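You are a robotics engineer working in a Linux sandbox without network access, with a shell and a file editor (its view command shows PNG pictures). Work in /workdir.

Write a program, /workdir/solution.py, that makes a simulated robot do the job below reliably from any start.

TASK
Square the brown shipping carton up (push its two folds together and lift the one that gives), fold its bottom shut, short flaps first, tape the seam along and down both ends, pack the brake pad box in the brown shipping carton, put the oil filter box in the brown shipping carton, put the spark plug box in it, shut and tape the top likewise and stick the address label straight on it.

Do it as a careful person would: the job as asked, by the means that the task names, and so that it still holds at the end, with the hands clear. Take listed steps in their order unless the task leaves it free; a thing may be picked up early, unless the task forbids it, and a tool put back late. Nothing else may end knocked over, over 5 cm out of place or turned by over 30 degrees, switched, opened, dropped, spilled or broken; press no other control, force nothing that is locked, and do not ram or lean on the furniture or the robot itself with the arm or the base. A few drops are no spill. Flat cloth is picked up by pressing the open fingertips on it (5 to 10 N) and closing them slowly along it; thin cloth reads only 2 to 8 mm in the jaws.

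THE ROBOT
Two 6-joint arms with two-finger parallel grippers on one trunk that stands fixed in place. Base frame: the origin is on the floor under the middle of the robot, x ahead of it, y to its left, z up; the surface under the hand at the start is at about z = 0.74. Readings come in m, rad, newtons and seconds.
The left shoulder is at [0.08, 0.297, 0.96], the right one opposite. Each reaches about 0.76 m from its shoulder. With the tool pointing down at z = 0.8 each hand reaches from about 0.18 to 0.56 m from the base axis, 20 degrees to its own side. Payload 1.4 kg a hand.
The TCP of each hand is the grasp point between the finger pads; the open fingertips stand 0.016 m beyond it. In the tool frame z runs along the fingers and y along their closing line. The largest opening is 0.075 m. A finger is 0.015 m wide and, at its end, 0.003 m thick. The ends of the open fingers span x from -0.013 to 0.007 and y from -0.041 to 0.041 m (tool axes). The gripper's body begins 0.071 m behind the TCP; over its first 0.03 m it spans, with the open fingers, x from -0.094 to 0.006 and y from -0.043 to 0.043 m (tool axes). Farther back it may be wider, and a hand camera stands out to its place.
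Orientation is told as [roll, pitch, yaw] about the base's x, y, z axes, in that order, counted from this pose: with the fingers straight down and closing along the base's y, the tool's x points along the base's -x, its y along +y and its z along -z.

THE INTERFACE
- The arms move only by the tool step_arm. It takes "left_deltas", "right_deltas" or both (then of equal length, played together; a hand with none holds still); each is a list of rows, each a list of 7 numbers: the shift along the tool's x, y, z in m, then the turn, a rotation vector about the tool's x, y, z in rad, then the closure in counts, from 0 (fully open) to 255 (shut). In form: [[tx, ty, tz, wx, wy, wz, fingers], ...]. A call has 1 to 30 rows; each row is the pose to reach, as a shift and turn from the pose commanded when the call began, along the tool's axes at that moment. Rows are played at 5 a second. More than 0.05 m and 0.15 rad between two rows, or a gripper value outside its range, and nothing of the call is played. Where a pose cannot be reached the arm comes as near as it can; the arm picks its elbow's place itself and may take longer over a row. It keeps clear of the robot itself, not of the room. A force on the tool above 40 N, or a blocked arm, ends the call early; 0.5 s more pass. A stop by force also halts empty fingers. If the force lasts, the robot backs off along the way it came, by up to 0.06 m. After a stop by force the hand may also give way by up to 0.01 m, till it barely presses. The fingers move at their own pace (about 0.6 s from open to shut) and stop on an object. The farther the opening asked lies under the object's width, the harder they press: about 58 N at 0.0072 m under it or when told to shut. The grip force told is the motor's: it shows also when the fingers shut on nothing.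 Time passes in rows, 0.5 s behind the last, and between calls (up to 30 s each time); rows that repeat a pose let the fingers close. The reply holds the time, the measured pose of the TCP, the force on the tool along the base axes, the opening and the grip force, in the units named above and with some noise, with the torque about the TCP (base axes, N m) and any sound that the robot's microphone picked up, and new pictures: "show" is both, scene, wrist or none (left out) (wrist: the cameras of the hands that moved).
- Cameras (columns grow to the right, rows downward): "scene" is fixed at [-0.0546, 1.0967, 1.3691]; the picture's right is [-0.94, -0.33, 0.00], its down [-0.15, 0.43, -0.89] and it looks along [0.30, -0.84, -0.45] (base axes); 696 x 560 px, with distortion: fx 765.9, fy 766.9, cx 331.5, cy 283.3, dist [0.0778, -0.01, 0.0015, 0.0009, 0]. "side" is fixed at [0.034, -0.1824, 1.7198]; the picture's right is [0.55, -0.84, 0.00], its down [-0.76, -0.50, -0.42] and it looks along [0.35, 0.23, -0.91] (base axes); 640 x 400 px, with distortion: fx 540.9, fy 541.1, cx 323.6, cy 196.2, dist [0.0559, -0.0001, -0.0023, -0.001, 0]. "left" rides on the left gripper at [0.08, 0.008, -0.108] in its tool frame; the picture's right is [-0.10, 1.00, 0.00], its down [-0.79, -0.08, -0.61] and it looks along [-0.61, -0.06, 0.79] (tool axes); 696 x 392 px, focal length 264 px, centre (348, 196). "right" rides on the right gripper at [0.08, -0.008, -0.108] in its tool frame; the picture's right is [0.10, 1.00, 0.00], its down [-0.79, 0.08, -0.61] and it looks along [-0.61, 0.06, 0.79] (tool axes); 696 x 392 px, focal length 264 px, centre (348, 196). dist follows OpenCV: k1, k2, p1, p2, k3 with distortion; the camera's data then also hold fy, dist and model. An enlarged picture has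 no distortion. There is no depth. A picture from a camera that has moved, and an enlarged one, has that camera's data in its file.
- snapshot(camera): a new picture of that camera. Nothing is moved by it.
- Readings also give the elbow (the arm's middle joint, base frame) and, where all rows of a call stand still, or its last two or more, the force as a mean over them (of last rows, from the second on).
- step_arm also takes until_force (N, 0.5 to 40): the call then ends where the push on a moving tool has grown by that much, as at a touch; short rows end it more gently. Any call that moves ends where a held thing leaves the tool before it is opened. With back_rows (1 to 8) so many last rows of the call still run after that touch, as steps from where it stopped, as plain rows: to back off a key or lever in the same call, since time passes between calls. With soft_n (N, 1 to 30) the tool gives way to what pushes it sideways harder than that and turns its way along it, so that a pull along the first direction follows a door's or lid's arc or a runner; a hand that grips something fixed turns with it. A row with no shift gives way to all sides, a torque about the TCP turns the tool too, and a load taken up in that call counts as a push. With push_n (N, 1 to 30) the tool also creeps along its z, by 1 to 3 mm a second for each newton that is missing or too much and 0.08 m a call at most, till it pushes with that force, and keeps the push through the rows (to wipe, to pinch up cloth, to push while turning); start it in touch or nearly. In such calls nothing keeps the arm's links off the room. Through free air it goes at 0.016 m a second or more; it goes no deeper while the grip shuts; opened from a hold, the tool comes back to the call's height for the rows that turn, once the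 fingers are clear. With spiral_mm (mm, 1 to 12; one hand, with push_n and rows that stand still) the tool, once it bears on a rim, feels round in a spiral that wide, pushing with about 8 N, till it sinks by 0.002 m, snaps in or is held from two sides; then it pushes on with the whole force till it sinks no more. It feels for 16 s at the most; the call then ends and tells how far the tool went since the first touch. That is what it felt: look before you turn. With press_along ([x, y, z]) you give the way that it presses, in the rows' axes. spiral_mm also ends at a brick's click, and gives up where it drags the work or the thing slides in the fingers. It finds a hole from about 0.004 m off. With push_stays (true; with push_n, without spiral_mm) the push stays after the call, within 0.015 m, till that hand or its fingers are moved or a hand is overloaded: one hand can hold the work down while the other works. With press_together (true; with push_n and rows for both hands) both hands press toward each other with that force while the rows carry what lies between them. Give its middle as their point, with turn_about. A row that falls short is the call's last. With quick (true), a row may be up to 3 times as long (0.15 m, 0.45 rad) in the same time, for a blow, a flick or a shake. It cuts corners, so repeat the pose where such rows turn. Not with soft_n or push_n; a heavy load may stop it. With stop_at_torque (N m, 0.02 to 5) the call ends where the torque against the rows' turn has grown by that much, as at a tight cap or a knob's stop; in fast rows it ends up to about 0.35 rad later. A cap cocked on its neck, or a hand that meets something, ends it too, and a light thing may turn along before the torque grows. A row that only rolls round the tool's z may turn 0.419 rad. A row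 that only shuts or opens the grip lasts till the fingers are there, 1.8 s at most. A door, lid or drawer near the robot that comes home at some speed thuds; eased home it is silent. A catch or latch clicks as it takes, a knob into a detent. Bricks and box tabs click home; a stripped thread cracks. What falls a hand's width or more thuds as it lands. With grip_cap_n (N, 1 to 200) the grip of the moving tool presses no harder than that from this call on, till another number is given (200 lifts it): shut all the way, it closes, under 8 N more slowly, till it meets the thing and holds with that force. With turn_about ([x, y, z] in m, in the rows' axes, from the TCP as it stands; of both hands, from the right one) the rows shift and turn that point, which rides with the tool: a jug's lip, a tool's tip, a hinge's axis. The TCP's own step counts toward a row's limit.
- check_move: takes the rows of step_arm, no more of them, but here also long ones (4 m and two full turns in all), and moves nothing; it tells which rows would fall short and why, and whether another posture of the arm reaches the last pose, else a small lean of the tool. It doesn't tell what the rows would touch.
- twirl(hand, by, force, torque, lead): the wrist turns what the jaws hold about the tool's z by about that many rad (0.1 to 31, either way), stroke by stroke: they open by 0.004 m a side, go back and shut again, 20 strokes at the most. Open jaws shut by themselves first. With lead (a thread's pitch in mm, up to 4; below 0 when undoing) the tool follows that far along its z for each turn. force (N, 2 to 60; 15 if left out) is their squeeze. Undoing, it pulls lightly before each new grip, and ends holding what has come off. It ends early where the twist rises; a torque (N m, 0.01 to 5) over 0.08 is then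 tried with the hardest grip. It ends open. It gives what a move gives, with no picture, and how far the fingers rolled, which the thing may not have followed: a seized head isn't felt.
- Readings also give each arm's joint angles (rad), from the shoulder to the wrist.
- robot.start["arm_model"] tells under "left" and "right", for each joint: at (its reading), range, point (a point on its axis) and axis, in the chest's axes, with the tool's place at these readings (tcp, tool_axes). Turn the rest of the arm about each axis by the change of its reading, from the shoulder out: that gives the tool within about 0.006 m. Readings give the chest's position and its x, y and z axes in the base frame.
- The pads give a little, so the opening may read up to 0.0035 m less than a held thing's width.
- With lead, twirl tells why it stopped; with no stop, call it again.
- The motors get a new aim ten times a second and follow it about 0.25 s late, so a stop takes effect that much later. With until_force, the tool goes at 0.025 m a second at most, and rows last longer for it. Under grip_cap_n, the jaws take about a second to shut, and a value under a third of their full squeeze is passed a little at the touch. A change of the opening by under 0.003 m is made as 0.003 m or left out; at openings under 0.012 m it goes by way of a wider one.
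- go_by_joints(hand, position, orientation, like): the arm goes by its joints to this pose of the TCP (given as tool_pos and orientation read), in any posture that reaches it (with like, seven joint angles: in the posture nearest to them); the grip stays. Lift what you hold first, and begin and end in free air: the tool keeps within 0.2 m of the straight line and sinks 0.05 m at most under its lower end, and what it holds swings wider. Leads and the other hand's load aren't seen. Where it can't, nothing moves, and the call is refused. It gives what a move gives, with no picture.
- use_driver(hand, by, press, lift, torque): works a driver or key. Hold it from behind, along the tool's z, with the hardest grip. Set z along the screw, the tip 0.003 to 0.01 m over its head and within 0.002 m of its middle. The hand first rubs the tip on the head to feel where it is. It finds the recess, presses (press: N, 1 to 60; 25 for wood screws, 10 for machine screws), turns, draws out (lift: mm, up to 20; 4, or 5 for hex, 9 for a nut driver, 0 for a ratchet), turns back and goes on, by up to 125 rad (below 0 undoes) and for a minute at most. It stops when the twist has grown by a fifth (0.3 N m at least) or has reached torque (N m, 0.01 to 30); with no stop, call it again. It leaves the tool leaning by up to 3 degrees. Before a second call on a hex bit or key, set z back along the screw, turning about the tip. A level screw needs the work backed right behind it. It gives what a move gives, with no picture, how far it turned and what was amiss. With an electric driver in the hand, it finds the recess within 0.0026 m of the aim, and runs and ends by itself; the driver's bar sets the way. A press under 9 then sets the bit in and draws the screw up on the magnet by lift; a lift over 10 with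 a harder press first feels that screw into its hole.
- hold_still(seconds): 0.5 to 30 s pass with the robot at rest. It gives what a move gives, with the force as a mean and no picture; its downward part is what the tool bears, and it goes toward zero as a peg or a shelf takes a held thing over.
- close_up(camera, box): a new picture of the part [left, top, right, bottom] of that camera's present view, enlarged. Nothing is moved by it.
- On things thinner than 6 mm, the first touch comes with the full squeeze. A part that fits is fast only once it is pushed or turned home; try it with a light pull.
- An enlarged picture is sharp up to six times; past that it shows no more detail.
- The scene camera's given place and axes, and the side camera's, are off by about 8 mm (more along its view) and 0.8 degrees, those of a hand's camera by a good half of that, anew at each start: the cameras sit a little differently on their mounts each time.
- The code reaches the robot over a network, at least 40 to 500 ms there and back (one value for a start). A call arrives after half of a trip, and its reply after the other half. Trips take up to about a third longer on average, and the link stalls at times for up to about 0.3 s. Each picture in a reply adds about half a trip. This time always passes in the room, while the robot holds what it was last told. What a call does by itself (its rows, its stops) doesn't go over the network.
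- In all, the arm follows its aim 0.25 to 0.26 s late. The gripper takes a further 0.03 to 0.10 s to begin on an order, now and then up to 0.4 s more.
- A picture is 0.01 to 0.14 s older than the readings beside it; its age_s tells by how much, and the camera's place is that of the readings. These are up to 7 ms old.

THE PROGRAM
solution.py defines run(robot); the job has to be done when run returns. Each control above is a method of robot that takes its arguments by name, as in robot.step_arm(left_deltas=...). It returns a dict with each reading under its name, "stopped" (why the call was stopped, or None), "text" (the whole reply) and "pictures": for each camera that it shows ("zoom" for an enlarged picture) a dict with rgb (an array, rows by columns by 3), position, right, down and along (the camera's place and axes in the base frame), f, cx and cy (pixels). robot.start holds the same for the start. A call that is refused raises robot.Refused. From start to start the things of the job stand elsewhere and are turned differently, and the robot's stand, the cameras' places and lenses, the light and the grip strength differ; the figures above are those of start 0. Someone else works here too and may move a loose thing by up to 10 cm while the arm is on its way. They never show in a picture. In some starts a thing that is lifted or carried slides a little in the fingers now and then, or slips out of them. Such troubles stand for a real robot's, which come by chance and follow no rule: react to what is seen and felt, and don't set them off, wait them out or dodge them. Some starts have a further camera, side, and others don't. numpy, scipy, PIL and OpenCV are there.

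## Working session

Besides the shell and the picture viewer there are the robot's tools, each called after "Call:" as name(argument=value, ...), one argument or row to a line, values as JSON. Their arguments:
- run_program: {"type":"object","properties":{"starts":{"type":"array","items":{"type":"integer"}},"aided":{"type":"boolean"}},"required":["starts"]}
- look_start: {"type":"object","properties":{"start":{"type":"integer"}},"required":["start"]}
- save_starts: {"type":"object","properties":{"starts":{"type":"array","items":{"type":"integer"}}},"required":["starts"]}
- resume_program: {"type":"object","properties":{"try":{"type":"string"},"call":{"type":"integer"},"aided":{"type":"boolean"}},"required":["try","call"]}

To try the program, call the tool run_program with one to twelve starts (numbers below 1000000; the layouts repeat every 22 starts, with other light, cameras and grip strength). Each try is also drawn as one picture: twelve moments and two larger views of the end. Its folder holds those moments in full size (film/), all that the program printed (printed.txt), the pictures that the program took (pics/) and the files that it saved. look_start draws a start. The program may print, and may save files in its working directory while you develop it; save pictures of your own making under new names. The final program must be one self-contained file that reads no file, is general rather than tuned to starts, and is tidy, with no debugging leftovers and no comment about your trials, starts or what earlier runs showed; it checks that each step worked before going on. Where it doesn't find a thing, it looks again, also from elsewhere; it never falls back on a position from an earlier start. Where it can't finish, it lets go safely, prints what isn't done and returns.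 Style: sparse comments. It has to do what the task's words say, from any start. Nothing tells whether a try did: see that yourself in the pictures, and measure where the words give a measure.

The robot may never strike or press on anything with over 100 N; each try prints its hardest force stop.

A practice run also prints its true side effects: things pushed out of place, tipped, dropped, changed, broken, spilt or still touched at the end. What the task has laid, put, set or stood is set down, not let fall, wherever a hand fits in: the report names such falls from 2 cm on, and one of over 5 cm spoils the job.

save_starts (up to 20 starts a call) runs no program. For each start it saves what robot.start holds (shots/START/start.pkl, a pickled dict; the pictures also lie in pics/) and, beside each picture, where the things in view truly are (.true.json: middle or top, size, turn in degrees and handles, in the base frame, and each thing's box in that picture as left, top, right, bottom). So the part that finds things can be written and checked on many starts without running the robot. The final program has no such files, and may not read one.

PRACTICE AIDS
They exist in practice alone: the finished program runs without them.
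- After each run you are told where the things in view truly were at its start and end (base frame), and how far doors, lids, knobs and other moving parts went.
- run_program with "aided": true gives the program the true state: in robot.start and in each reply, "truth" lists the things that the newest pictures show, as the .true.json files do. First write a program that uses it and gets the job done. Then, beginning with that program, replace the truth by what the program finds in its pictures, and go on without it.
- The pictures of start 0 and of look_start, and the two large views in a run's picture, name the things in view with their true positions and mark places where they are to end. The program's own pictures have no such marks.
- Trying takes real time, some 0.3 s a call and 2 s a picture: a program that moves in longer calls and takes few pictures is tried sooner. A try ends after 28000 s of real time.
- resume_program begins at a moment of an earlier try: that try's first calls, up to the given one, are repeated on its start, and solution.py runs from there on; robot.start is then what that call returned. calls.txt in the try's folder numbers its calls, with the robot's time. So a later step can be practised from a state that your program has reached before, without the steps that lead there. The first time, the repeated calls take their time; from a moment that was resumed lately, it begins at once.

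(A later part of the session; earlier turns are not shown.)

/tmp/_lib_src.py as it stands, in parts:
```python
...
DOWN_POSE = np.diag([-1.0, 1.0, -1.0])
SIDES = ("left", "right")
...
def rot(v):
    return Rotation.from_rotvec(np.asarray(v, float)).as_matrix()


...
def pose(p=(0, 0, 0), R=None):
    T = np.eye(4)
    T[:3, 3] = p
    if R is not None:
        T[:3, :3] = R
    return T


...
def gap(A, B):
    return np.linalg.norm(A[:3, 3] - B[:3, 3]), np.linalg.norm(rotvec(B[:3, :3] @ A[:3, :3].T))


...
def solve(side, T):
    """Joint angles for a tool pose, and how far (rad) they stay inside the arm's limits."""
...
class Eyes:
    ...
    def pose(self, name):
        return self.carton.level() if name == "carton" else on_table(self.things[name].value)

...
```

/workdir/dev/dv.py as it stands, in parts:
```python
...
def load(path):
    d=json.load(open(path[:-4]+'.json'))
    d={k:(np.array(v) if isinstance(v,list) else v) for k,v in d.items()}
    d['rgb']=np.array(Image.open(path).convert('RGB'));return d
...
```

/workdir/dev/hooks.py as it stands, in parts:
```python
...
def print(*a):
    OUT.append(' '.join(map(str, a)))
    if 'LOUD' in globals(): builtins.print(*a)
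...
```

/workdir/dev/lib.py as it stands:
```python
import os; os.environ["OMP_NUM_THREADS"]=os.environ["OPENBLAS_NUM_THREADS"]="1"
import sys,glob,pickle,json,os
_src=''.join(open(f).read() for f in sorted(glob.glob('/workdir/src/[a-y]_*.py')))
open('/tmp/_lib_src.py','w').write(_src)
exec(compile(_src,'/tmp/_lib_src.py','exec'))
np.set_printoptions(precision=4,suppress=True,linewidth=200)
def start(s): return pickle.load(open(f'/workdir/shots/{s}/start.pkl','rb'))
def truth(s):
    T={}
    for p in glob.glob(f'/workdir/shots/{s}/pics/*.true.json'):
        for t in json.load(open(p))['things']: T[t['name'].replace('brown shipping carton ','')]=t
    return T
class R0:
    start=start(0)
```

```bash
cd /workdir && cat dev/hooks.py | cut -c1-200 | head -120; cat dev/y1.py; cat dev/q2.py
```

```text
import base64, pickle, re, time, builtins, traceback
OUT = []
def print(*a):
    OUT.append(' '.join(map(str, a)))
    if 'LOUD' in globals(): builtins.print(*a)
np.set_printoptions(precision=4, suppress=True, linewidth=200)
LOG = []
TRUTH = {}
SEEN = {}
COUNT = [0]
_call = Body.call
def note_truth(r):
    if r.get('truth') is not None:
        SEEN.clear(); SEEN.update({t['name'].replace('brown shipping carton ', ''): t for t in r['truth']}); TRUTH.update(SEEN)
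def call(self, name, **kw):
    t = time.time()
    r = _call(self, name, **kw)
    COUNT[0] += 1; note_truth(r)
    LOG.append(dict(n=COUNT[0], name=name, kw=kw, r={k: v for k, v in r.items() if k != 'pictures'}, real=time.time() - t,
                    pics={k: {a: b for a, b in p.items() if a != 'rgb'} for k, p in (r.get('pictures') or {}).items()}, aim={s: a.aim.copy() for s, a in self.arm.items()}, pose={s: a.pose for s, a in 
    if r.get('stopped') and 'as much as was asked' not in r['stopped']: print('  STOP', COUNT[0], r['stopped'][:90])
    for x in r['text'].split('\n'):
        if not re.match(r'(clock|taken|hardest|stops so|left_|right_|chest|stopped|\w+ joints allow|[\d.]+ times|$)', x): print('  msg', COUNT[0], x[:170])
    return r
Body.call = call
JOB = []
def mark(_, tag):
    job = JOB[0]
    tag = f"{len(MARKS):02d}_{tag.split()[0]}"
    MARKS.append((tag, COUNT[0]))
    keep = lambda o, drop: {k: plain(v) for k, v in vars(o).items() if k not in drop}
    state = dict(n=COUNT[0], truth=TRUTH, marks=MARKS, arms={s: keep(a, ()) for s, a in job.body.arm.items()}, body=keep(job.body, ('robot', 'arm', 'left', 'right')),
                 eyes=job.eyes.state(), job=keep(job, ('body', 'eyes', *WORKERS)), **{w: keep(getattr(job, w), ('body', 'eyes')) for w in WORKERS})
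    pickle.dump(state, open(f'state_{tag}.pkl', 'wb'))
    print('MARK', tag, COUNT[0], 't', next((l['r']['clock'] for l in LOG[::-1] if 'clock' in l['r']), 0))
MARKS = []
WORKERS = ('mover', 'folder', 'taper', 'packer', 'labeller')
def plain(o):
    if type(o).__module__ == Body.__module__ and not isinstance(o, type): return {'@': type(o).__name__, 'v': {k: plain(v) for k, v in vars(o).items()}}
    if isinstance(o, dict): return {k: plain(v) for k, v in o.items()}
    if isinstance(o, list): return [plain(v) for v in o]
    return o
def unplain(d):
    if isinstance(d, dict) and '@' in d:
        o = object.__new__(globals()[d['@']]); vars(o).update({k: unplain(v) for k, v in d['v'].items()}); return o
    if isinstance(d, dict): return {k: unplain(v) for k, v in d.items()}
    if isinstance(d, list): return [unplain(v) for v in d]
    return d
def restore(job, d):
    COUNT[0] = d['n']; TRUTH.update(d['truth']); MARKS[:] = d['marks']
    for s in SIDES: vars(job.body.arm[s]).update(unplain(d['arms'][s]))
    vars(job.body).update(unplain(d['body'])); vars(job).update(unplain(d['job'])); job.eyes.restore(d['eyes'])
    for w in WORKERS: vars(getattr(job, w)).update(unplain(d[w]))
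def begin(robot):
    job = Job(robot); JOB[:] = [job]
    if 'STATE' in globals():
        import zlib
        restore(job, pickle.loads(zlib.decompress(base64.b64decode(STATE))))
    note_truth(robot.start)
    return job
def true_carton(T=None, guess=None):
    T = SEEN if T is None else T
    angle = next((rad(T[k]['now']) if k != 'back wall' else math.pi - rad(T[k]['now']) for k in ('left wall', 'right wall', 'back wall') if k in T), guess.angle if guess else rad(2))
    c = Carton(np.eye(4), angle, guess.flaps if guess else None)
    for w, e in c.flaps:
        if f'{w} {e} flap' in T: c.flaps[w, e] = rad(T[f'{w} {e} flap']['now'])
    A, B = [], []
    for k, (P, _) in c.panels().items():
        n = 'brown shipping carton' if k == 'front' else k + (' flap' if ' ' in k else ' wall')
        if n in T and (k != 'front' or T[n]['size'][2] < 0.01): A.append(P[:3, 3]); B.append(T[n]['centre'])
    if len(A) < 3: return guess
    A, B = np.array(A), np.array(B)
    R = Rotation.align_vectors(B - B.mean(0), A - A.mean(0))[0].as_matrix()
    c.T = pose(B.mean(0) - R @ A.mean(0), R); c.res = np.abs(apply(c.T, A) - B).max()
    return c
def brief(job, tag=''):
    job = JOB[0]; c = true_carton(guess=job.eyes.carton); b = job.body
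    fl = ' '.join(f'{w[0]}{e[0]}={deg(a):.0f}' for (w, e), a in c.flaps.items() if abs(a) > 0.04 and (e == c.upper_end() or abs(deg(a) - 90) > 2.5))
    print(f"#{COUNT[0]} {tag}: th={deg(c.angle):.0f} {fl} c={(1000*c.T[:3,3]).round().astype(int)} yaw={deg(azimuth(c.T[:3,1]))-90:.0f} turn={deg(math.atan2(-c.T[2,0],c.T[2,2])):.0f} tilt={deg(math.as
def err(arm): return f"e={np.round(1000*(arm.pose[:3,3]-arm.aim[:3,3]),1)} dq={np.round(np.degrees(arm.q-arm.aim_q),1)} F={arm.force} w={arm.width}"
def zoom(job, cam, pt, size):
    b = job.body
    p = b.robot.start['pictures'].get(cam) if cam in ('scene', 'side') else None
    if p is None: p = b.call('snapshot', camera=cam)['pictures'][cam]
    d = pt - p['position']; z = d @ p['along']; u = p['cx'] + p['f'] * (d @ p['right']) / z; v = p['cy'] + p['f'] * (d @ p['down']) / z
    w = size * p['f'] / z; h = w * p['rgb'].shape[0] / p['rgb'].shape[1]
    try: b.call('close_up', camera=cam, box=[int(max(0, u - w)), int(max(0, v - h)), int(min(p['rgb'].shape[1], u + w)), int(min(p['rgb'].shape[0], v + h))])
    except b.robot.Refused as e: print(e)
def check(job, tag):
    brief(job, tag + ' ' + ' '.join(f"{s[0]}e={np.round(1000*(a.pose[:3,3]-a.aim[:3,3])).astype(int)}" for s, a in job.body.arm.items()))
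Worker.check = Job.check = check
Worker.mark = Job.mark = mark
def unknown_state(u): return {k: v for k, v in vars(u).items() if k in ('value', 'mean', 'trust', 'seen')}
def eyes_state(e):
    return dict(u={g: {n: unknown_state(u) for n, u in getattr(e, g).items() if n != 'held gun'} for g in ('things', 'flaws', 'mounts')},
                rest=plain(dict(placed=[n for n in e.placed if n != 'held gun'], carton=e.carton, loose=set(e.loose), lens=e.lens, tints=e.tints)))
def eyes_restore(e, d):
    for g, us in d['u'].items():
        for n, u in us.items(): vars(getattr(e, g)[n]).update(u)
    vars(e).update(unplain(d['rest']))
Eyes.state, Eyes.restore = eyes_state, eyes_restore
_view, _snap, _find, _gun_in_hand, _survey = Eyes.view, Eyes.snap, Eyes.find, Eyes.gun_in_hand, Eyes.survey
SHOTS, SNAPS, TAKEN = [], [], [0]
def view(e, camera, picture=None):
    own = picture is None
    picture = picture or e.body.call('snapshot', camera=camera)['pictures'][camera]
    SHOTS.append(dict(n=COUNT[0], cam=camera, index=TAKEN[0] if own else None, pic={k: v for k, v in picture.items() if k != 'rgb' or not own}, truth=dict(TRUTH), seen=list(SEEN),
                      arms={s: dict(pose=a.told, q=a.joints, width=a.width, strain=a.strain) for s, a in e.body.arm.items()}))
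    TAKEN[0] += own
    return _view(e, camera, picture)
def snap(e):
    k = len(SHOTS); _snap(e)
    SEEN.update({n: TRUTH[n] for s in SHOTS[k:] for n in s['seen']})
    SNAPS.append(dict(n=COUNT[0], shots=range(k, len(SHOTS)), eyes=e.state(), seen=dict(SEEN), finds=[], H=JOB[0].taper.H if e.body.right.load == 'gun' else None))
def true_numbers(name, T):
    if name in GOODS and name in T: return vec(*T[name]['centre'][:2], rad(T[name]['yaw']))
    if name == 'feeder' and 'label feeder' in T: return vec(*T['label feeder']['centre'][:2], rad(T['label feeder']['yaw'] + 90))
    if name == 'gun' and 'red tape gun' in T: return vec(*T['red tape gun']['handles'][0][:2], rad(T['red tape gun']['yaw']))
def run(robot):
    job = begin(robot)
    try: job.run()
    except Exception: print(traceback.format_exc())
    finally: save()
import sys
from lib import *
L=pickle.load(open(sys.argv[1]+'/log.pkl','rb')); a,b=int(sys.argv[2]),int(sys.argv[3]); s=sys.argv[4]
cmd=None
for l in L:
    r=l['r']
    if s+'_tool_pos' not in r: continue
    told=pose(r[s+'_tool_pos'],Rotation.from_euler("xyz", r[s+"_orientation"]).as_matrix()@DOWN_POSE)
    if l['name']=='go_by_joints' and l['kw']['hand']==s: cmd=pose(l['kw']['position'],Rotation.from_euler("xyz", l['kw']["orientation"]).as_matrix()@DOWN_POSE)
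    elif s+'_deltas' in l['kw'] and cmd is not None:
        d=l['kw'][s+'_deltas'][-1]; cmd=told if r['stopped'] else cmd@pose(d[:3],rot(d[3:6]))
    if r.get('stopped'): cmd=told
    if a<=l['n']<=b:
        q=np.delete(r[s+'_joint angles'],2)
        print(l['n'],'cmd-q',np.degrees(solve(s,cmd)[0]-solve(s,told)[0]).round(2),'aim-q',np.degrees(solve(s,l['aim'][s])[0]-solve(s,l['pose'][s])[0]).round(2),'q',np.degrees(q).round(1), np.round(1000*(apply(l['pose'][s],TIP)-apply(l['aim'][s],TIP)),1))
```

```bash
cd /workdir && cat src/y_job.py src/z_run.py
```

```text
# ---------------------------------------------------------------- the job

LOOSE = ("carton", "gun", *GOODS)


class Job(Worker):
    def __init__(self, robot):
        body = Body(robot)
        super().__init__(body, Eyes(body))
        self.taped = set()
        self.mover, self.folder, self.taper, self.packer, self.labeller = (
            kind(self.body, self.eyes) for kind in (Mover, Folder, Taper, Packer, Labeller))

    def on_table(self, points):
        """How far the points stay inside the table's edges."""
        local = apply(inv(self.eyes.pose("table")), points) - TABLETOP / 2 * (1, 0, 0)
        return (TABLETOP / 2 - np.abs(local))[..., :2].min(-1)

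    def standing_merits(self, spot, half, overhang=0.0):
        rim = apply(spot, [(x * half[0], y * half[1], z) for x in np.linspace(-1, 1, 7) for y in np.linspace(-1, 1, 7) for z in (0.01, 0.07)])
        yield (self.on_table(rim).min() + overhang) / 0.012
        yield min(box_distance(rim, box).min() for name, box in self.body.boxes.items() if name.startswith(("feeder", "leaflet"))) / 0.035

    @staticmethod
    def first_turn(start, end):
        return [start @ pose((-0.015, 0, HEIGHTS[0])), end @ pose(0.16 * UP, ry(rad(70)))]

    def turning_merits(self, spot):
        yield from self.standing_merits(spot, (0.08, 0.11))
        L = shifted(spot, HEIGHTS[3] * UP)
        yield 0.5 + self.body.merit("left", [self.packer.lowered(L, name, 1, 0) for name in GOODS], ("table", *LOOSE), 0)
        yield from (self.mover.best_pinch(side, self.first_turn(spot, spot), LOOSE)[1] for side in SIDES)

    def squaring_merits(self, B):
        body, folder = self.body, self.folder
        yield from self.standing_merits(B @ pose((0, -WIDTH / 2, 0)), (0.127, 0.18), 0.06)
        yield body.merit("right", [shifted(folder.on_fold(B, 0), -0.016 * B[:3, 1]), folder.on_fold(B, rad(146))], ("table", *LOOSE), 0)
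        yield body.merit("left", [folder.backstop(B)], ("table", *LOOSE), 0)
        yield from (0.15 + self.mover.best_pinch(side, self.first_turn(B, self.turn_spot), LOOSE)[1] for side in SIDES)

    def taping_merits(self, spot):
        yield from self.standing_merits(spot, (0.08, 0.11), 0.035)
        for height in HEIGHTS[1::2]:
            yield from self.taper.merits(shifted(spot, height * UP), LOOSE)
            frames = [shifted(blend(self.turn_spot, spot, t), (height + rise) * UP) for t, rise in ((0, 0.015), (0.5, 0.04), (0.75, 0.04), (1, 0.015))]
            yield from (self.mover.best_pinch(side, frames, LOOSE)[1] for side in SIDES)

    def station_merits(self, S):
        balls = apply(S, GUN_BALLS[:, :3])
        yield self.on_table(balls[5:]).min() / 0.02
        yield (box_distance(balls, self.body.boxes["feeder"]) - GUN_BALLS[:, 3]).min() / 0.025
        yield self.body.merit("right", [shifted(S @ Taper.GRASP, z * UP) for z in (0, 0.08)], ("table", *LOOSE))

    def plan(self):
        """Chooses where the carton is squared, turned and taped, and where the gun lies ready to hand."""
        def spots(xs, ys, yaws, liked):
            numbers = sorted(itertools.product(xs, ys, np.radians(yaws)), key=lambda p: np.linalg.norm((p - liked) * (1, 1, 0.2)))
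            return [on_table(p) for p in numbers]
        self.turn_spot, m1 = choose(spots(np.arange(0.35, 0.5, 0.01), np.arange(0.02, 0.17, 0.02), [0, -10, 10], vec(0.37, 0.02, 0)), self.turning_merits, 0.6)
        here = vec(*self.carton.floor()[:2, 3], 0)
        self.flat_spot, self.flat_merit = choose(spots(np.arange(0.36, 0.5, 0.02), np.arange(-0.02, 0.2, 0.02), [0, 10, 20], here), self.squaring_merits, 0.8)
        self.tape_spot, m3 = choose(spots(np.arange(0.36, 0.52, 0.02), np.arange(-0.12, 0.1, 0.02), range(25, 76, 5), vec(0.44, -0.06, rad(55))),
                                    self.taping_merits, 0.8)
        x, y, _ = apply(self.eyes.pose("gun"), ROLL)
        stations = spots(x + np.arange(-0.24, 0.01, 0.04), y + np.arange(-0.06, 0.1, 0.03), [25, 35, 45, 55], vec(x, y, rad(35)))
        self.gun_station, m4 = choose(stations @ pose(-ROLL * (1, 1, 0)), self.station_merits, 0.7)
        for S, m in ((self.turn_spot, self.turning_merits), (self.flat_spot, self.squaring_merits), (self.tape_spot, self.taping_merits), (self.gun_station, self.station_merits)):  # dev
            print('spot', m.__name__[:4], S[:2, 3].round(2), round(deg(azimuth(S[:3, 0]))), np.minimum(1, np.round(list(m(S)), 1)))  # dev

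    def in_the_way(self, name, T, zones):
        """How far a box at this pose reaches into the zones."""
        rim = apply(T, GOODS[name] / 2 * np.array(list(itertools.product((-1, 0, 1), (-1, 1), (0, 2)))))
        return -min(box_distance(rim, zone).min() for zone in zones)

    def free_places(self, name, zones):
        zones = zones + [(T, half + 0.03 * (other in GOODS)) for other, (T, half) in self.body.boxes.items() if other not in (name, "table")]
        places = sorted(itertools.product(np.arange(0.26, 0.66, 0.03), np.arange(-0.05, 0.56, 0.03)), key=lambda p: math.dist(p, (0.38, 0.38)))
        poses = [on_table((*place, rad(yaw))) for place in places if self.on_table((*place, 0)) > 0.05 for yaw in range(-180, 180, 30)]
        return [P for P in poses if self.in_the_way(name, P, zones) < -0.012]

    def park(self, names, zones):
        """Moves these boxes, if need be from hand to hand, out of the zones and to where the left hand can pack them from."""
        packer = self.packer

        def misplaced():
            return [name for name in names if self.in_the_way(name, self.eyes.pose(name), zones) > 0
                    or packer.handy(name, self.eyes.pose(name), self.turn_spot) < 0.2]

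        def act(_):
            for relay, name in itertools.product((False, True), misplaced()):
                goals = [P for P in self.free_places(name, [] if relay else zones)
                         if (max(packer.ease("left", name, P @ H) for H in packer.grasps(name, (30,))) if relay else packer.handy(name, P, self.turn_spot)) > 0.5]
                plan, merit = packer.plan_shift(name, goals)
                print('park', name, relay, len(goals), merit)  # dev
                if merit > 0.1:
                    return packer.shift_box(name, *plan)
            raise Failed("a box is out of the hands' reach")
        self.achieve("bring the goods to hand", lambda: not misplaced(), act, 3 + 2 * len(names))

    def make_room(self):
        B, target = self.carton.floor(), self.flat_spot
        zones = [(blend(B, target, t) @ pose((0, -WIDTH / 2, 0)), vec(0.137, 0.19, 1)) for t in (0.3, 0.6, 1)]
        zones += [(target @ pose((0, 0.1, 0)), vec(0.1, 0.08, 1)), (self.turn_spot, vec(0.137, 0.17, 1)), (self.tape_spot, vec(0.12, 0.17, 1))]
        frames = self.first_turn(target, self.turn_spot)
        hand = frames[0] @ self.mover.pinching("left", *self.mover.best_pinch("left", frames, LOOSE)[0], LENGTH / 2 + 0.015)
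        zones += [(hand @ pose(ball[:3]), np.full(3, ball[3] + 0.015)) for ball in PALM if ball[3] > 0.02]
        self.park(GOODS, zones)

    def achieve(self, what, done, act, tries=3):
        """Acts until a look shows that the step is done; the act is told how often it has failed."""
        failures = moves = 0
        while not done():
            if failures >= tries or moves > 5:
                raise Failed(f"could not {what}")
            try:
                act(failures)
                self.eyes.look()
            except Moved as trouble:
                print(trouble)
                moves += 1
                continue
            except Failed as trouble:
                print(f"trying to {what}: {trouble}")
                self.recover()
            failures += 1
        self.mark(what)

    def recover(self):
        body, eyes = self.body, self.eyes
        lost = {arm.load: arm for arm in body.arm.values() if arm.load in eyes.things and arm.width < 0.008}
        for name, arm in lost.items():
            eyes.put(name, eyes.pose(name))
            arm.let_go()
        for side in SIDES[::-1]:
            with contextlib.suppress(Failed):
                body.withdraw(side)
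        eyes.look()
        for name in lost:
            eyes.take(name)
            if name not in GOODS or not self.packer.inside(name):
                eyes.put(name, eyes.pose(name))
                eyes.look(name)
        for side, arm in body.arm.items():
            if arm.load in GOODS:
                self.packer.put_on_table(side, arm.load, eyes.pose(arm.load))

    def bring_gun(self, goal):
        self.achieve("move the tape gun", lambda: not self.body.right.load and near(self.eyes.pose("gun"), goal, 0.02, 0.15),
                     lambda _: self.taper.shift_gun(goal))

    def square(self):
        def act(failures):
            self.achieve("slide the flat carton", lambda: self.carton.angle > rad(12) or near(self.carton.floor(), self.flat_spot, 0.03, 0.15)
                         and min(self.squaring_merits(self.carton.floor())) > self.flat_merit / 2, lambda _: self.mover.slide_flat(self.flat_spot))
            B = self.folder.open_carton((0.005, 0.004, 0.0065, 0.003, 0.008)[failures])
            if B is not None:
                self.folder.overbend(B)
        self.achieve("square the carton", lambda: self.carton.angle > rad(74), act, 5)

    def turn_to(self, turns):
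        self.achieve("turn the carton", lambda: self.carton.turns() == turns, lambda _: self.mover.turn(self.turn_spot), 6)

    def place(self, spot, slack=1.0):
        def act(_):
            if self.body.right.load == "gun":
                self.bring_gun(self.gun_station)
            self.mover.place(spot)
        self.achieve("place the carton", lambda: near(on_table(carton_numbers(self.carton)), spot, 0.022 * slack, 0.11 * slack), act, 5)

    def fold(self, what, walls, done, act):
        self.eyes.loosen(*walls)
        self.achieve(what, done, act, 4)
        self.eyes.loosen()

    def shut(self):
        def fold_long(_):
            self.place(self.tape_spot, 1.5)
            self.folder.fold_long(side)
        self.fold("fold the short flaps", SIDES, lambda: min(self.carton.short_flaps()) > 84, lambda failures: self.folder.fold_short(150 + 4 * failures))
        self.place(self.tape_spot)
        for side in SIDES:
            self.fold("fold a long flap", [self.carton.long_wall(side)], lambda: self.carton.long_flap(side) > rad(38), fold_long)

    def tape(self):
        def act(_):
            try:
                self.place(self.tape_spot, 1.5 if min(self.taper.merits(self.carton.level(), LOOSE)) > 0.45 else 0.5)
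                self.taper.tape()
                self.bring_gun(self.gun_station)
                self.taper.inspect()
            except Failed:
                self.carton.fold(55, "front", "back")
                self.eyes.loosen("front", "back")
                raise
            self.taped.add(self.carton.upper_end())
        self.achieve("tape the seam", lambda: self.carton.upper_end() in self.taped, act)

    def pack(self):
        self.fold("spread the short flaps", SIDES, lambda: max(self.carton.short_flaps()) < -12, lambda _: self.folder.spread_short())
        for name in GOODS:
            self.achieve(f"pack the {name}", lambda: self.packer.inside(name), lambda _: self.packer.pack(name))

    def prepare(self):
        self.eyes.survey()
        self.plan()
        self.bring_gun(self.gun_station)
        self.make_room()

    def turn_over(self):
        self.place(self.turn_spot)
        self.turn_to(2)
        self.turn_to(3)

    def label(self):
        self.place(self.turn_spot)
        self.achieve("stick the label on", self.labeller.stuck, lambda _: self.labeller.stick())
        self.labeller.inspect()

    def let_go(self):
        """Sets down what the hands hold and takes them clear."""
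        for step in (self.recover, lambda: self.taper.home is None or self.bring_gun(self.taper.home), self.body.rest):
            with contextlib.suppress(Failed):
                step()

    def run(self):
        steps = {"find the things and make room": self.prepare,
                 "square the carton": self.square,
                 "turn its bottom up": lambda: self.turn_to(1),
                 "fold the bottom shut": self.shut,
                 "tape the bottom": self.tape,
                 "turn the carton over": self.turn_over,
                 "pack the goods": self.pack,
                 "fold the top shut": self.shut,
                 "tape the top": self.tape,
                 "put the tape gun back": lambda: self.bring_gun(self.taper.home),
                 "stick the label on": self.label}
        for k, step in enumerate(steps.values()):
            try:
                step()
            except Failed as trouble:
                print(f"Stopped: {trouble}. Not done: {', '.join(list(steps)[k:])}.")
                return self.let_go()
        print("The carton is packed, taped and labelled.")


def run(robot):
    Job(robot).run()
```

```bash
cd /workdir/dev && cat > q5.py <<'E'
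import sys,glob
from lib import *
def cmds(L,s):
    cmd=None
    for l in L:
        r=l['r']
        if s+'_tool_pos' not in r: continue
        told=pose(r[s+'_tool_pos'],Rotation.from_euler("xyz", r[s+"_orientation"]).as_matrix()@DOWN_POSE)
        rows=None
        if l['name']=='go_by_joints' and l['kw']['hand']==s: cmd=pose(l['kw']['position'],Rotation.from_euler("xyz", l['kw']["orientation"]).as_matrix()@DOWN_POSE)
        elif s+'_deltas' in l['kw'] and cmd is not None:
            rows=[cmd]+[cmd@pose(d[:3],rot(d[3:6])) for d in l['kw'][s+'_deltas']]; cmd=told if r['stopped'] else rows[-1]
        if r.get('stopped'): cmd=told; rows=None
        yield l,told,cmd,rows
if __name__=='__main__':
  for d in sorted(glob.glob('../runs/056_start*')):
    L=pickle.load(open(d+'/log.pkl','rb'))
    for s in SIDES:
        P=[[] for _ in range(6)];N=[[] for _ in range(6)]
        for l,told,cmd,rows in cmds(L,s):
            if rows and len(rows)>8 and np.allclose(rows[-1],rows[-2]) and not np.allclose(rows[-2],rows[-3]) and gap(cmd,l['aim'][s])[0]<0.03 and l['r'][s+'_gripper_force']<5 and gap(rows[0],rows[-1])[0]>0.1:
                q=solve(s,told)[0]; c=solve(s,cmd)[0]; v=c-solve(s,rows[-5])[0]
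                for j in range(6):
                    if abs(v[j])>0.04: (P if v[j]>0 else N)[j].append(np.degrees(c-q)[j])
        f=lambda a: '%5.2f±%.2f'%(np.median(a),np.std(a)) if len(a)>1 else '    -     '
        print(d[-7:],s[0],' | '.join(f(P[j])+' '+f(N[j]) for j in (0,1,2,3,4)))
E
python3 q5.py; python3 q2.py ../runs/056_start6 110 120 left
```

```text
_start0 l  0.04±0.22 -0.00±0.14 |  1.06±0.51 -1.13±0.07 |  0.68±0.28 -1.15±0.81 |  0.89±0.52 -1.00±0.37 |  0.75±0.12 -0.76±0.14
_start0 r  0.19±0.18 -0.34±0.42 |  0.91±0.29 -0.81±0.38 |  0.85±0.16 -1.07±1.03 |  0.52±0.12 -0.82±0.32 |  0.80±0.15 -0.97±0.28
_start1 l  0.19±0.09     -      |  1.11±0.51 -0.70±0.07 |  0.79±0.21 -1.12±0.64 |  0.72±0.08     -      |  0.91±0.08 -0.62±0.34
_start1 r  0.32±0.16 -0.00±0.19 |  0.78±0.30 -0.87±0.34 |  0.60±0.24 -0.82±0.55 |  0.65±0.15     -      |  0.98±0.07 -0.94±0.26
start10 l  0.29±0.28  0.05±0.15 |  1.18±0.09 -0.91±0.35 |  0.50±0.51 -1.05±0.26 |  0.64±0.11 -0.53±0.51 |  0.66±0.09 -0.77±0.16
start10 r  0.21±0.19 -0.20±0.30 |  1.00±0.28 -1.22±0.22 |  0.86±0.20 -0.51±0.19 |  0.41±0.03 -1.24±0.60 |  0.97±0.07 -0.89±0.24
start11 l  0.14±0.21 -0.45±0.40 |  1.29±0.67 -0.74±0.92 |  0.62±0.75 -1.33±1.10 |  0.88±0.17 -0.98±0.63 |  0.57±0.34 -0.87±0.49
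start11 r  0.03±0.24 -0.06±0.15 |  0.85±0.36 -0.39±0.37 |  0.68±0.25 -0.97±0.60 |  0.38±0.56 -0.60±0.35 |  0.95±0.10 -1.00±0.10
start14 l  0.26±0.21 -0.17±0.23 |  0.97±0.03 -0.81±0.38 |  0.53±0.23 -1.00±0.37 |  0.66±0.24 -0.93±0.12 |  0.85±0.09 -0.69±0.22
start14 r  0.08±0.34 -0.17±0.15 |  0.90±0.44 -1.08±0.41 |  0.70±0.49 -0.37±0.24 |  0.64±0.05 -1.10±0.49 |  0.93±0.02 -0.93±0.29
start20 l  0.19±0.21  0.25±0.23 |  1.42±0.13 -1.10±0.27 |  0.66±0.15 -1.26±0.16 |  1.00±0.19 -1.08±0.29 |  0.85±0.13 -0.68±0.25
start20 r -0.04±0.14 -0.15±0.15 |  1.48±0.27 -0.94±0.47 |  0.83±0.12 -1.27±0.27 |  0.60±0.06     -      |  0.92±0.19 -0.86±0.28
_start3 l  0.21±0.17  0.01±0.21 |  1.13±0.40 -1.44±0.36 |  0.83±0.27 -1.01±0.25 |  0.74±0.34 -1.15±0.39 |  0.89±0.10 -0.89±0.19
_start3 r  0.23±0.18 -0.20±0.20 |  0.91±0.16 -1.19±0.34 |  0.89±0.33 -0.90±0.16 |  0.75±0.39 -1.04±0.15 |  0.92±0.10 -0.93±0.23
_start4 l  0.20±0.12 -0.07±0.28 |  1.33±0.40 -1.09±0.20 |  0.76±0.30 -1.11±0.30 |  1.02±0.23 -0.71±0.31 |  0.87±0.23 -0.90±0.27
_start4 r  0.16±0.13 -0.07±0.25 |  0.90±0.27 -1.12±0.38 |  0.49±0.21 -1.15±0.23 |  0.69±0.09 -0.54±0.13 |  1.00±0.09 -1.37±0.36
_start6 l  0.21±0.07     -      |  1.01±0.27 -0.85±0.16 |  0.83±0.11 -0.74±0.62 |     -          -      |  1.00±0.05 -0.98±0.28
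_start6 r  0.11±0.12 -0.09±0.08 |  1.19±0.19 -0.93±0.31 |  0.85±0.09 -1.52±0.28 |  0.53±0.07 -0.59±0.54 |  0.70±0.06 -1.07±0.20
_start7 l  0.08±0.13  0.01±0.05 |  1.02±0.35 -0.96±0.24 |  0.56±0.40 -1.05±0.55 |  0.82±0.28 -1.23±0.35 |  0.89±0.22 -0.86±0.21
_start7 r  0.09±0.04  0.07±0.30 |  0.96±0.03 -0.62±0.39 |  0.75±0.82 -1.01±0.20 |  0.44±0.20 -1.66±0.55 |  0.88±0.08 -0.93±0.25
_start8 l  0.06±0.18 -0.14±0.15 |  0.71±0.30 -1.19±0.29 |  0.69±0.25 -0.92±0.23 |  0.73±0.13 -0.84±0.29 |  0.53±0.18 -0.89±0.17
_start8 r  0.20±0.12 -0.25±0.19 |  1.12±0.06 -0.73±0.44 |  1.02±0.17 -1.10±0.15 |  0.62±0.10     -      |  0.68±0.05 -0.96±0.27
_start9 l  0.05±0.23  0.06±0.21 |  1.04±0.43 -1.16±0.43 |  0.64±0.33 -0.67±0.58 |  0.72±0.24 -1.05±0.28 |  0.86±0.19 -0.75±0.31
_start9 r  0.26±0.22 -0.28±0.11 |  1.26±0.20 -0.63±0.29 |  0.66±0.28 -1.19±0.45 |  0.57±0.53     -      |  0.72±0.11 -0.87±0.18
110 cmd-q [ 0.38  1.22 -0.52  0.67  0.81  1.8 ] aim-q [ 1.17  2.95 -4.7   1.9   1.33 17.32] q [-2.9 59.5 47.5 76.7 88.7 77.7] [-19.7   5.9   4.6]
111 cmd-q [ 0.47  1.61 -1.03  0.65  0.67  0.87] aim-q [ 0.23  0.45 -0.11 -0.02  0.12  0.4 ] q [-2.  62.7 41.4 79.4 89.9 94.6] [0.2 1.6 3.3]
112 cmd-q [ 0.38  1.5  -0.87  0.58  0.51  0.6 ] aim-q [ 0.11  0.44 -0.15 -0.03 -0.11 -0.01] q [-1.9 62.7 41.5 79.4 90.1 95. ] [0.2 1.3 2.9]
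113 cmd-q [ 0.42  1.46 -0.27  0.35  0.53  0.64] aim-q [ 0.23 -0.07  0.45 -0.18 -0.11 -0.  ] q [-2.  63.3 40.6 79.7 90.1 95. ] [1.3 2.4 1.3]
118 cmd-q [-0.31  1.13  0.62  0.18  0.49  0.31] aim-q [-0.1  -0.53 -0.25  0.99 -0.11 -0.21] q [-2.2 63.9 54.4 65.4 90.1 96. ] [ 1.2 -0.4 -5.4]
119 cmd-q [-0.27 -1.17 -1.    0.92  0.51  0.35] aim-q [-0.1  -0.47 -0.25  0.59 -0.11 -0.21] q [-2.2 63.8 54.4 65.8 90.1 96. ] [-0.3 -0.5 -5. ]
120 cmd-q [-0.3  -1.51 -0.85  0.91  0.52  0.31] aim-q [-0.1  -0.2   0.14 -0.02 -0.11 -0.21] q [-2.2 63.6 53.9 66.4 90.1 96. ] [ 0.2 -0.5 -1.1]
```

```bash
cd /workdir && cat src/f_models.py src/g_eyes.py src/d_things.py
```

```text
# ---------------------------------------------------------------- models of the things

FLAPS = [(wall, end) for end in END for wall in HINGE]


def on_table(p):
    return pose((p[0], p[1], TABLE), rz(p[2]))


def rigid(spread, prisms, offset=np.eye(4)):
    return Thing(np.zeros(3), spread, prisms, lambda p: [on_table(p) @ offset] * len(prisms))


def gun_prisms():
    return [drum(ROLL, ROLL_RADIUS, 0.024, "tape"), drum(ROLL + 0.024 * UP, 0.037, 0.0005, "red"),
            block(vec(0.0635, 0.0095, 0.0145), "red", (0.0015, 0, 0.0295)), drum(ROLLER, ROLLER_RADIUS, 0.026, "dark", 12)]


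def carton_at(p):
    """The carton by x, y, yaw, the walls' angle, its quarter turns and the flaps' angles."""
    turns = round(p[4]) % 4
    height = HEIGHTS[turns] - (turns % 2 == 0) * WIDTH / 2 * (1 - math.sin(p[3]))
    return Carton(on_table(p) @ pose(height * UP, ry(turns * math.pi / 2)), p[3], zip(FLAPS, p[5:]))


def carton_numbers(carton):
    return np.r_[carton.T[:2, 3], azimuth(carton.level()[:3, 0]), carton.angle, carton.turns(), [carton.flaps[flap] for flap in FLAPS]]


def carton_steps(p, loose):
    """Search steps for the carton's numbers; folded flaps brace its walls, and only loose flaps can have moved."""
    return np.r_[0.016, 0.016, 0.12, 0.12 * (max(p[5:]) < 1.4), 0, [0.3 * (flap in loose) for flap in FLAPS]]


def carton_mishaps(p):
    """What else a failed step may have left of a carton with these numbers: turned on, or with its walls at another angle."""
    angles = np.radians([2, 40, 82]) if round(p[4]) == 0 else []
    shifts = [np.r_[heading(p[2] + math.pi / 2) * WIDTH / 2 * (math.cos(p[3]) - math.cos(a)), a - p[3], 0] for a in angles]
    return [p + np.r_[shift, np.zeros(8)] for shift in shifts + [np.eye(5)[4]] * (round(p[4]) < 3)]


def held_gun(arm, H):
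    """The gun in the jaws, where it can pivot about their closing line more easily than move otherwise."""
    return Thing(np.zeros(6), (0.004, 0.002, 0.004, 0.02, 0.15, 0.02), gun_prisms(), lambda p: [arm.pose @ nudge(p) @ inv(H)] * 4)


def models():
    """The table's origin is the middle of its front edge, the leaflet's that of its board's foot."""
    flat = np.r_[0, 0, 0, rad(2), np.zeros(9)]
    things = {"table": rigid((0.1, 0.2, 0.2), [block(TABLETOP / 2, "table", TABLETOP / 2 * (1, 0, -1))]),
              "carton": Thing(flat, [0.03, 0.03, 0.3, 0.1, 0.001] + [0.1] * 8, [block(half, "card") for _, half in carton_at(flat).panels().values()],
                              lambda p: [T for T, _ in carton_at(p).panels().values()]),
              "leaflet": rigid((0.05, 0.05, 0.2), [block(vec(0.001, 0.21, 0.1525), "white", (0, 0, 0.1525))], pose(R=ry(rad(30)))),
              "gun": rigid((0.03, 0.03, 0.3), gun_prisms()),
              "feeder": rigid((0.03, 0.03, 0.3), [block(vec(0.054, 0.059, 0.036), "dark", (0.002, 0, 0.0365)),
                                                  block(LABEL / 2 + (0, 0, 0.0002), "white", (-0.0265, 0, 0.0735))])}
    for (name, size), colour in zip(GOODS.items(), ("red", "blue", "yellow")):
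        things[name] = rigid((0.03, 0.03, 0.5), [block(size * (0.5, 0.5, 0.45), colour, size * (0, 0, 0.55))])
    return things


# ---------------------------------------------------------------- looking

RACK = np.array([(-0.025, y, -0.066, 0.011) for y in np.linspace(-0.04, 0.04, 9)])
YAWS = {"carton": (-45, 61), "gun": (-45, 76), "feeder": (-30, 31)}
# Where the left hand looks from: place, and yaw, pitch and roll in degrees. The right hand mirrors it.
LOOKOUTS = [{side: pose((x, SIGN[side] * (y + 0.04) - 0.04, z), rx(SIGN[side] * rad(roll)) @ down(SIGN[side] * rad(yaw), rad(pitch)))
             for side in SIDES}
            for x, y, z, yaw, pitch, roll in ((0.26, 0.42, 0.98, 20, 0, 0), (0.42, 0.42, 0.96, -35, 0, 10), (0.44, 0.24, 0.97, -95, -5, -10),
                                              (0.42, 0.14, 0.93, -20, 15, -40), (0.27, 0.14, 0.99, -15, 0, 0), (0.36, 0.27, 0.9, -30, 20, 25),
                                              (0.36, 0.22, 0.9, -30, 42, 0))]


class Eyes:
    def __init__(self, body):
        self.body, self.things, self.placed = body, models(), []
        self.carton, self.loose, self.views, self.lens, self.tints = None, set(), [], {}, {}
        self.flaws = {side: Unknown(USUAL_FLAWS, FLAW_SPREAD) for side in SIDES}
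        self.mounts = {camera: Unknown(np.zeros(6), vec(3, 3, 6.5, 5, 5, 5) * (0.001 if camera in SIDES else 0.0018))
                       for camera in body.robot.start["pictures"]}

    def view(self, camera, picture=None):
        arms = self.body.arm
        picture = picture or self.body.call("snapshot", camera=camera)["pictures"][camera]
        C = pose(picture["position"], axes(picture["along"], x=picture["right"]))
        balls = [arm_balls(side, arm.q, np.vstack([hand_balls(arm.width), RACK, *[arm.carried] * (arm.load != "gun")]), whole=True)
                 for side, arm in arms.items()]
        balls = np.vstack([centres[0] for centres, _ in balls]), np.concatenate([radii for _, radii in balls])
        if camera not in SIDES:
            return View(picture, [self.mounts[camera], Unknown(np.zeros(6), 0.0001)], lambda mount, play: C @ nudge(mount + play), balls)
        q, M = arms[camera].joints - FLEX * arms[camera].strain, inv(arms[camera].told) @ C
        self.lens[camera] = M
        return View(picture, [self.mounts[camera], self.flaws[camera], Unknown(np.zeros(6), 0.0022)],
                    lambda mount, flaws, play: true_tool(camera, q + play, flaws) @ M @ nudge(mount), balls)

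    def snap(self):
        self.views = [self.view(camera) for camera in self.tints]
        for view, tint in zip(self.views, self.tints.values()):
            view.balance(tint)
            # Tape counts as card; card counts for less in front of the leaflet, which has pictures of cartons.
            leaflet = view.render(self.things["leaflet"].parts())[0] >= 0
            view.odds[..., COLOURS.index("card")] += view.odds[..., COLOURS.index("tape")] - 0.25 * leaflet

    def sight_fingers(self, side, views):
        """Narrows down a hand camera's mount by where its pictures show the open fingertips."""
        mount, light = self.mounts[side], np.percentile([np.exp(view.image[..., 2]) for view in views], 70, axis=0)

        def tips(p):
            return views[0].project([(0.0045, y, 0.014) for y in (-0.0395, 0.0395)], self.lens[side] @ nudge(p))[0].ravel()
        found = []
        for u, v in np.int32(tips(mount.mean).reshape(2, 2)) - 28:
            window = light[v:v + 56, u:u + 56]
            blobs = ndimage.label(window < np.percentile(window, (2, 75)).mean())[0]
            rows, columns = np.nonzero(blobs == np.bincount(blobs[-1], blobs[-1] > 0).argmax())
            found += [u + columns[:25].mean(), v + rows[:25].mean()]
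        miss = found - tips(mount.mean)
        if np.abs(miss).max() < 25:
            J = np.array([tips(mount.mean + 1e-5 * e) - tips(mount.mean) for e in np.eye(6)]).T / 1e-5
            mount.trust = mount.trust + J.T @ J
            mount.expect(mount.mean + np.linalg.solve(mount.trust, J.T @ miss))

    def survey(self):
        body = self.body
        body.boxes["unseen"] = pose((0.8, 0, TABLE)), vec(0.7, 1.2, 0.08)
        views = {camera: [self.view(camera, picture)] for camera, picture in body.robot.start["pictures"].items()}
        for k, lookout in enumerate(LOOKOUTS):
            body.go(**lookout, settle=False)
            for camera in SIDES if k else views:
                views[camera].append(self.view(camera))
        self.calibrate(views)
        for side, arm in body.arm.items():
            arm.flaws = self.flaws[side].value
            arm.locate()
            arm.rest_at(arm.command)
        self.note()
        for name in [name for name in self.placed[1:] if self.things[name].confirmed() < 0.4]:
            self.look(name)

    def calibrate(self, views):
        """Finds all the things, and with them how the cameras sit and how far the arms' readings are off."""
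        for camera, own in views.items():
            self.tints[camera] = table_tint(own)
            for view in own:
                view.balance(self.tints[camera])
            if camera in SIDES:
                self.sight_fingers(camera, own)
        self.views = list(itertools.chain(*views.values()))
        self.search("table", [vec(x, y, 0) for x in (0.15, 0.25, 0.35) for y in (-0.2, -0.1, 0)])
        for names, reaches in ((["carton"], (40, 25, 12, 6)), (["gun", "feeder", "leaflet", *GOODS], (16, 10, 6, 4, 3))):
            for name in names:
                self.search(name, self.seeds(name))
            things = [self.things[name] for name in self.placed]
            fit(self.views, things, list({id(u): u for view in self.views for u in view.unknowns}.values()) + things, reaches)

    def others(self, name):
        return [self.things[other] for other in self.placed if other not in (name, "table")]

    def coverage(self, name):
        return coverage(self.views, self.things[name], self.others(name))

    def seeds(self, name):
        """Places all over the table where the pictures show the colour of the thing's first part."""
        thing = self.things[name]
        if name == "leaflet":
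            table = self.things["table"].value
            return [table + rz(table[2]) @ vec(x, y, 0) for x in np.arange(0.25, 0.6, 0.04) for y in np.arange(-0.35, 0.36, 0.07)]
        colour = thing.prisms[0].colour
        points = np.vstack([apply(T, prism.edges[:, 0]) for T, prism in thing.parts(np.r_[0, 0, 0, thing.value[3:]]) if prism.colour == colour])
        mark = (points.min(0) + points.max(0)) / 2
        grid = np.stack([*np.mgrid[0.15:0.95:0.008, -0.85:0.65:0.008], np.full((100, 188), mark[2])], -1)
        votes, voters = np.zeros(grid.shape[:2]), np.full(grid.shape[:2], 0.5)
        for view in self.views:
            pixels, depth = view.project(grid)
            column, row = np.moveaxis(np.clip(pixels, 0, view.size - CELL).astype(int) // CELL, -1, 0)
            free = view.visible(pixels, depth) & (depth < view.render([part for other in self.others(name) for part in other.parts()])[1][row, column] + 0.05)
            votes += free * view.odds[row, column, colour]
            voters += free
        votes *= box_distance(grid, (self.pose("table") @ pose(TABLETOP / 2 * (1, 0, 0)), TABLETOP / 2 + UP)) < -0.01
        votes = ndimage.gaussian_filter(votes / voters, np.median(np.ptp(points, 0)) / 0.02)
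        peaks = np.argsort(-(votes * (votes == ndimage.maximum_filter(votes, 9))).ravel())[:4]
        return [np.r_[(spot - rz(yaw) @ mark)[:2], yaw, thing.value[3:]] for spot in grid.reshape(-1, 3)[peaks]
                for yaw in np.radians(np.arange(*YAWS.get(name, (-90, 90)), 15))]

    def search(self, name, seeds, climbing=True):
        thing, steps = self.things[name], vec(0.016, 0.016, 0.12)
        if name == "carton":
            steps = carton_steps(seeds[0], self.loose) if self.carton else np.r_[steps, np.zeros(10)]
            thing.trust = np.diag(1 / (steps / 2 + 0.003 + 0.02 * np.eye(13)[3]) ** 2)
        # Beside the table, walls and the robot are as grey as the leaflet and the feeder.
        for view in self.views if self.placed else ():
            view.odds[view.render(self.things["table"].parts())[0] < 0, -len(TONES):] = 0.25
        thing.expect(climb(self.coverage(name), seeds, steps) if climbing else seeds[0])
        self.placed += [name] * (name not in self.placed)

    def refine(self, name, reaches=(12, 6, 3)):
        things = [self.things[name] for name in self.placed]
        fit(self.views, things, [self.things[name]] + [view.unknowns[-1] for view in self.views], reaches)
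        return self.things[name].confirmed()

    def find(self, name):
        """Looks for a thing in the last pictures: where it is expected, where it last was, and all over the table."""
        thing, results = self.things[name], []
        guesses = [carton_numbers(self.carton), thing.value] if name == "carton" else [thing.value]
        mishaps = carton_mishaps(thing.value) if name == "carton" else []
        for methods, starts in ((("edges", "near"), guesses), (("near",), mishaps), (("anywhere",), guesses + mishaps)):
            for method, guess in itertools.product(methods, starts):
                thing.expect(guess)
                self.search(name, self.seeds(name) if method == "anywhere" else [guess], method != "edges")
                results.append((self.refine(name) - 0.01 * (guess is not guesses[0]) - 0.01 * (method != "edges"), tuple(thing.value)))
            if max(results)[0] > 0.55:
                break
        covered = np.array([*map(self.coverage(name), np.array([value for _, value in results]))])
        share, value = results[np.argmax([share for share, _ in results] + covered / max(covered.max(), 100))]
        thing.expect(value if share > 0.4 else guesses[-1])
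        self.share = share  # dev
        if name == "carton" and share > 0.4:
            self.carton = carton_at(thing.value)
        return share > 0.4

    def look(self, name="carton"):
        """Finds a thing anew, if need be from elsewhere, and any other that is no longer where it was."""
        body = self.body
        for lookout in ({}, REST, *({side: shifted(T, 0.06 * UP) for side, T in lookout.items()} for lookout in LOOKOUTS[:4])):
            free = {side: T for side, T in lookout.items() if not body.arm[side].busy() and body.merit(side, [T], alone=False) > 0.5}
            if free:
                body.go(**free, settle=False)
            elif lookout:
                continue
            self.snap()
            if self.find(name):
                break
        else:
            raise Failed(f"the {name} is not to be seen")
        for other in [other for other in self.placed if other not in (name, "table", "held gun") and self.things[other].confirmed(1) < 0.35]:
            self.find(other)
        self.note()

    def lookouts(self, side, point, target):
        """Hand poses that put its camera at the point with the target in view, beside or between the fingers."""
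        cameras = [pose(point, down(yaw, pitch) @ self.lens[side][:3, :3]) for yaw in np.arange(-2.4, 2.5, 0.4) for pitch in (0, 0.3, 0.6)]
        ahead = [apply(inv(C), target) for C in cameras]
        return [C @ inv(self.lens[side]) for C, (x, y, z) in zip(cameras, ahead) if abs(x) < z and -0.55 * z < y < 0.2 * abs(x) - 0.1 * z]

    def pose(self, name):
        return self.carton.level() if name == "carton" else on_table(self.things[name].value)

    def note(self):
        """Hands the things' places on as obstacles for the arms."""
        self.carton = self.carton or carton_at(self.things["carton"].value)
        boxes = {**FIXED, **{"carton " + name: box for name, box in self.carton.panels().items()}}
        for name in self.placed:
            if name in GOODS:
                boxes[name] = self.pose(name) @ pose(GOODS[name] / 2 * UP), GOODS[name] / 2
            elif name in OBSTACLES:
                boxes.update(OBSTACLES[name](self.pose(name)))
        self.body.boxes = boxes

    def loosen(self, *walls):
        """Names the flaps at the upper end whose angles are to be looked for anew."""
        self.loose = {(wall, self.carton.upper_end()) for wall in walls}

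    def take(self, name):
        self.placed = [other for other in self.placed if other != name]
        self.note()

    def put(self, name, T):
        self.things[name].expect((*T[:2, 3], azimuth(T[:3, 0])))
        self.placed = [other for other in self.placed if not other.endswith(name)] + [name]
        self.note()

    def gun_in_hand(self, H):
        """The hand's pose in the frame of the gun, which may have pivoted in the jaws."""
        gun = self.things["held gun"] = held_gun(self.body.right, H)
        self.placed += ["held gun"] * ("held gun" not in self.placed)
        self.snap()
        pivot = np.eye(6)[4]
        gun.value = climb(self.coverage("held gun"), np.linspace(-0.6, 0.6, 13)[:, None] * pivot, 0.05 * pivot)
        if self.refine("held gun") < 0.25:
            raise Failed("the tape gun is not to be seen in the hand")
        return H @ inv(nudge(gun.value))

    def colours(self, points):
        """What each of the last pictures shows at these points, or NaN where they are hidden."""
        parts, out = [part for thing in self.others(None) for part in thing.parts()], []
        for view in self.views:
            pixels, depth = view.project(np.reshape(points, (-1, 3)))
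            shown = view.visible(pixels, depth) & (cast(view.T[:3, 3], view.rays(pixels), parts)[0] > depth - 0.004)
            out.append(np.where(shown[:, None], view.sample(pixels[None])[0], np.nan).reshape(np.shape(points)))
        return np.ma.masked_invalid(out)

    def showing(self, points, colour):
        """How much each point looks of this colour, in the mean of the pictures that show it."""
        colours = self.colours(points)
        return np.ma.array(View.likeness(colours.filled(0))[..., COLOURS.index(colour)], mask=colours.mask[..., 0]).mean(0)


# ---------------------------------------------------------------- the things

BOARD = 0.0037
LENGTH, WIDTH, FLAP = 0.21, 0.15, 0.0765
HINGE = {"front": 0.0506, "back": 0.0506, "left": 0.0467, "right": 0.0467}
LID = HINGE["front"] + BOARD
HEIGHTS = (0.0785, 0.126, 0.0785, 0.0523)
END = {"top": 1.0, "bottom": -1.0}
GOODS = {"brake pad box": vec(0.1, 0.052, 0.028), "oil filter box": vec(0.05, 0.05, 0.042),
         "spark plug box": vec(0.088, 0.025, 0.025)}
TABLETOP = vec(0.633, 1.2, 0.025)
FEEDER = vec(0.118, 0.12, 0.075)
LABEL = vec(0.114, 0.076, 0.0)

# The gun's frame: origin under the handle's middle, x toward the roller, z up while it lies on its plate.
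ROLLER, ROLLER_RADIUS = vec(0.231, -0.036, 0.029), 0.012
ROLL, ROLL_RADIUS = vec(0.128, 0.0255, 0.029), 0.054
GUN_WEIGHT = 4.0
GUN_BALLS = np.array([(x, 0, 0.029, 0.018) for x in np.linspace(-0.05, 0.05, 5)]
                     + [(*(ROLL + 0.038 * heading(a))[:2], z, 0.017) for a in np.arange(8) * math.pi / 4 for z in (0.016, 0.042)]
                     + [(x, y, z, 0.013) for x, y in ((0.229, -0.037), (0.208, -0.02), (0.185, -0.02)) for z in (0.013, 0.029, 0.045)]
                     + [(0.058, y, 0.006, 0.012) for y in (0.0, 0.02, 0.04)])


class Carton:
    """Frame: origin in the middle of the walls, x toward the top, y toward the left wall, z toward the back wall."""

    def __init__(self, T, angle, flaps=None):
        self.T, self.angle = T, angle
        self.flaps = dict(flaps or {(wall, end): 0.0 for wall in HINGE for end in END})

    def corners(self):
        across, rise = vec(0, LENGTH / 2, 0), WIDTH / 2 * vec(0, -math.cos(self.angle), math.sin(self.angle))
        return [across - rise, -across - rise, rise - across, rise + across]

    def level(self):
        """The frame in the middle with y toward the left wall and z up."""
        return pose(self.T[:3, 3], rz(azimuth(self.T[:3, 1]) - math.pi / 2))

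    def floor(self):
        """The frame on the table under the middle of the lying carton's front wall."""
        middle = apply(self.T, sum(self.corners()[:2]) / 2)
        return pose((*middle[:2], TABLE), self.level()[:3, :3])

    def turns(self):
        """Its quarter turns from lying on the front wall."""
        return round(math.atan2(-self.T[2, 0], self.T[2, 2]) / (math.pi / 2)) % 4

    def upper_end(self):
        return "top" if self.T[2, 0] > 0 else "bottom"

    def fold(self, degrees, *walls):
        self.flaps.update({(wall, self.upper_end()): rad(degrees) for wall in walls})

    def short_flaps(self):
        return np.degrees([self.flaps[side, self.upper_end()] for side in SIDES])

    def long_wall(self, side):
        """The wall whose flap this hand folds: the left hand takes the far one."""
        return "back" if SIGN[side] * self.T[:3, 2] @ self.level()[:3, 0] > 0 else "front"

    def long_flap(self, side):
        return self.flaps[self.long_wall(side), self.upper_end()]

    def balance(self):
        """The centre of mass in the level frame."""
        centres, areas = zip(*((T[:3, 3], half[0] * half[1]) for T, half in self.panels().values()))
        return apply(inv(self.level()), np.average(centres, 0, areas)) * (1, 0, 1)

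    def panels(self):
        """Boxes of the walls and flaps; their x runs toward the top or the flap's edge, their z points outward."""
        out, corners = {}, self.corners()
        for k, wall in enumerate(("front", "right", "back", "left")):
            a, b = corners[k], corners[(k + 1) % 4]
            normal = np.cross(vec(1, 0, 0), unit(b - a))
            middle, half = (a + b + BOARD * normal) / 2, np.linalg.norm(b - a) / 2
            out[wall] = (self.T @ pose(middle, axes(normal, x=vec(1, 0, 0))), vec(HINGE[wall], half, BOARD / 2))
            for end, sign in END.items():
                fold, straight = self.flaps[wall, end], vec(sign, 0, 0)
                along = straight * math.cos(fold) - normal * math.sin(fold)
                R = axes(normal * math.cos(fold) + straight * math.sin(fold), x=along)
                T = pose(middle + HINGE[wall] * straight + FLAP / 2 * along, R)
                out[f"{wall} {end}"] = (self.T @ T, vec(FLAP / 2, half - 0.003, BOARD / 2))
        return out


def gun_boxes(G):
    return {"gun handle": (G @ pose((0, 0, 0.025)), vec(0.065, 0.012, 0.023)),
            "gun roll": (G @ pose(ROLL), vec(0.052, 0.052, 0.03)),
            "gun roller": (G @ pose((0.21, -0.02, 0.029)), vec(0.032, 0.03, 0.03))}


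def feeder_boxes(F):
    return {"feeder": (F @ pose((0, 0, FEEDER[2] / 2)), FEEDER / 2),
            "feeder label": (F @ pose((-0.03, 0, FEEDER[2])), vec(0.057, 0.04, 0.002))}


def leaflet_boxes(F):
    return {"leaflet": (F @ pose(R=ry(rad(30))) @ pose((0.03, 0, 0.152)), vec(0.03, 0.21, 0.153))}


OBSTACLES = {"gun": gun_boxes, "feeder": feeder_boxes, "leaflet": leaflet_boxes}
```

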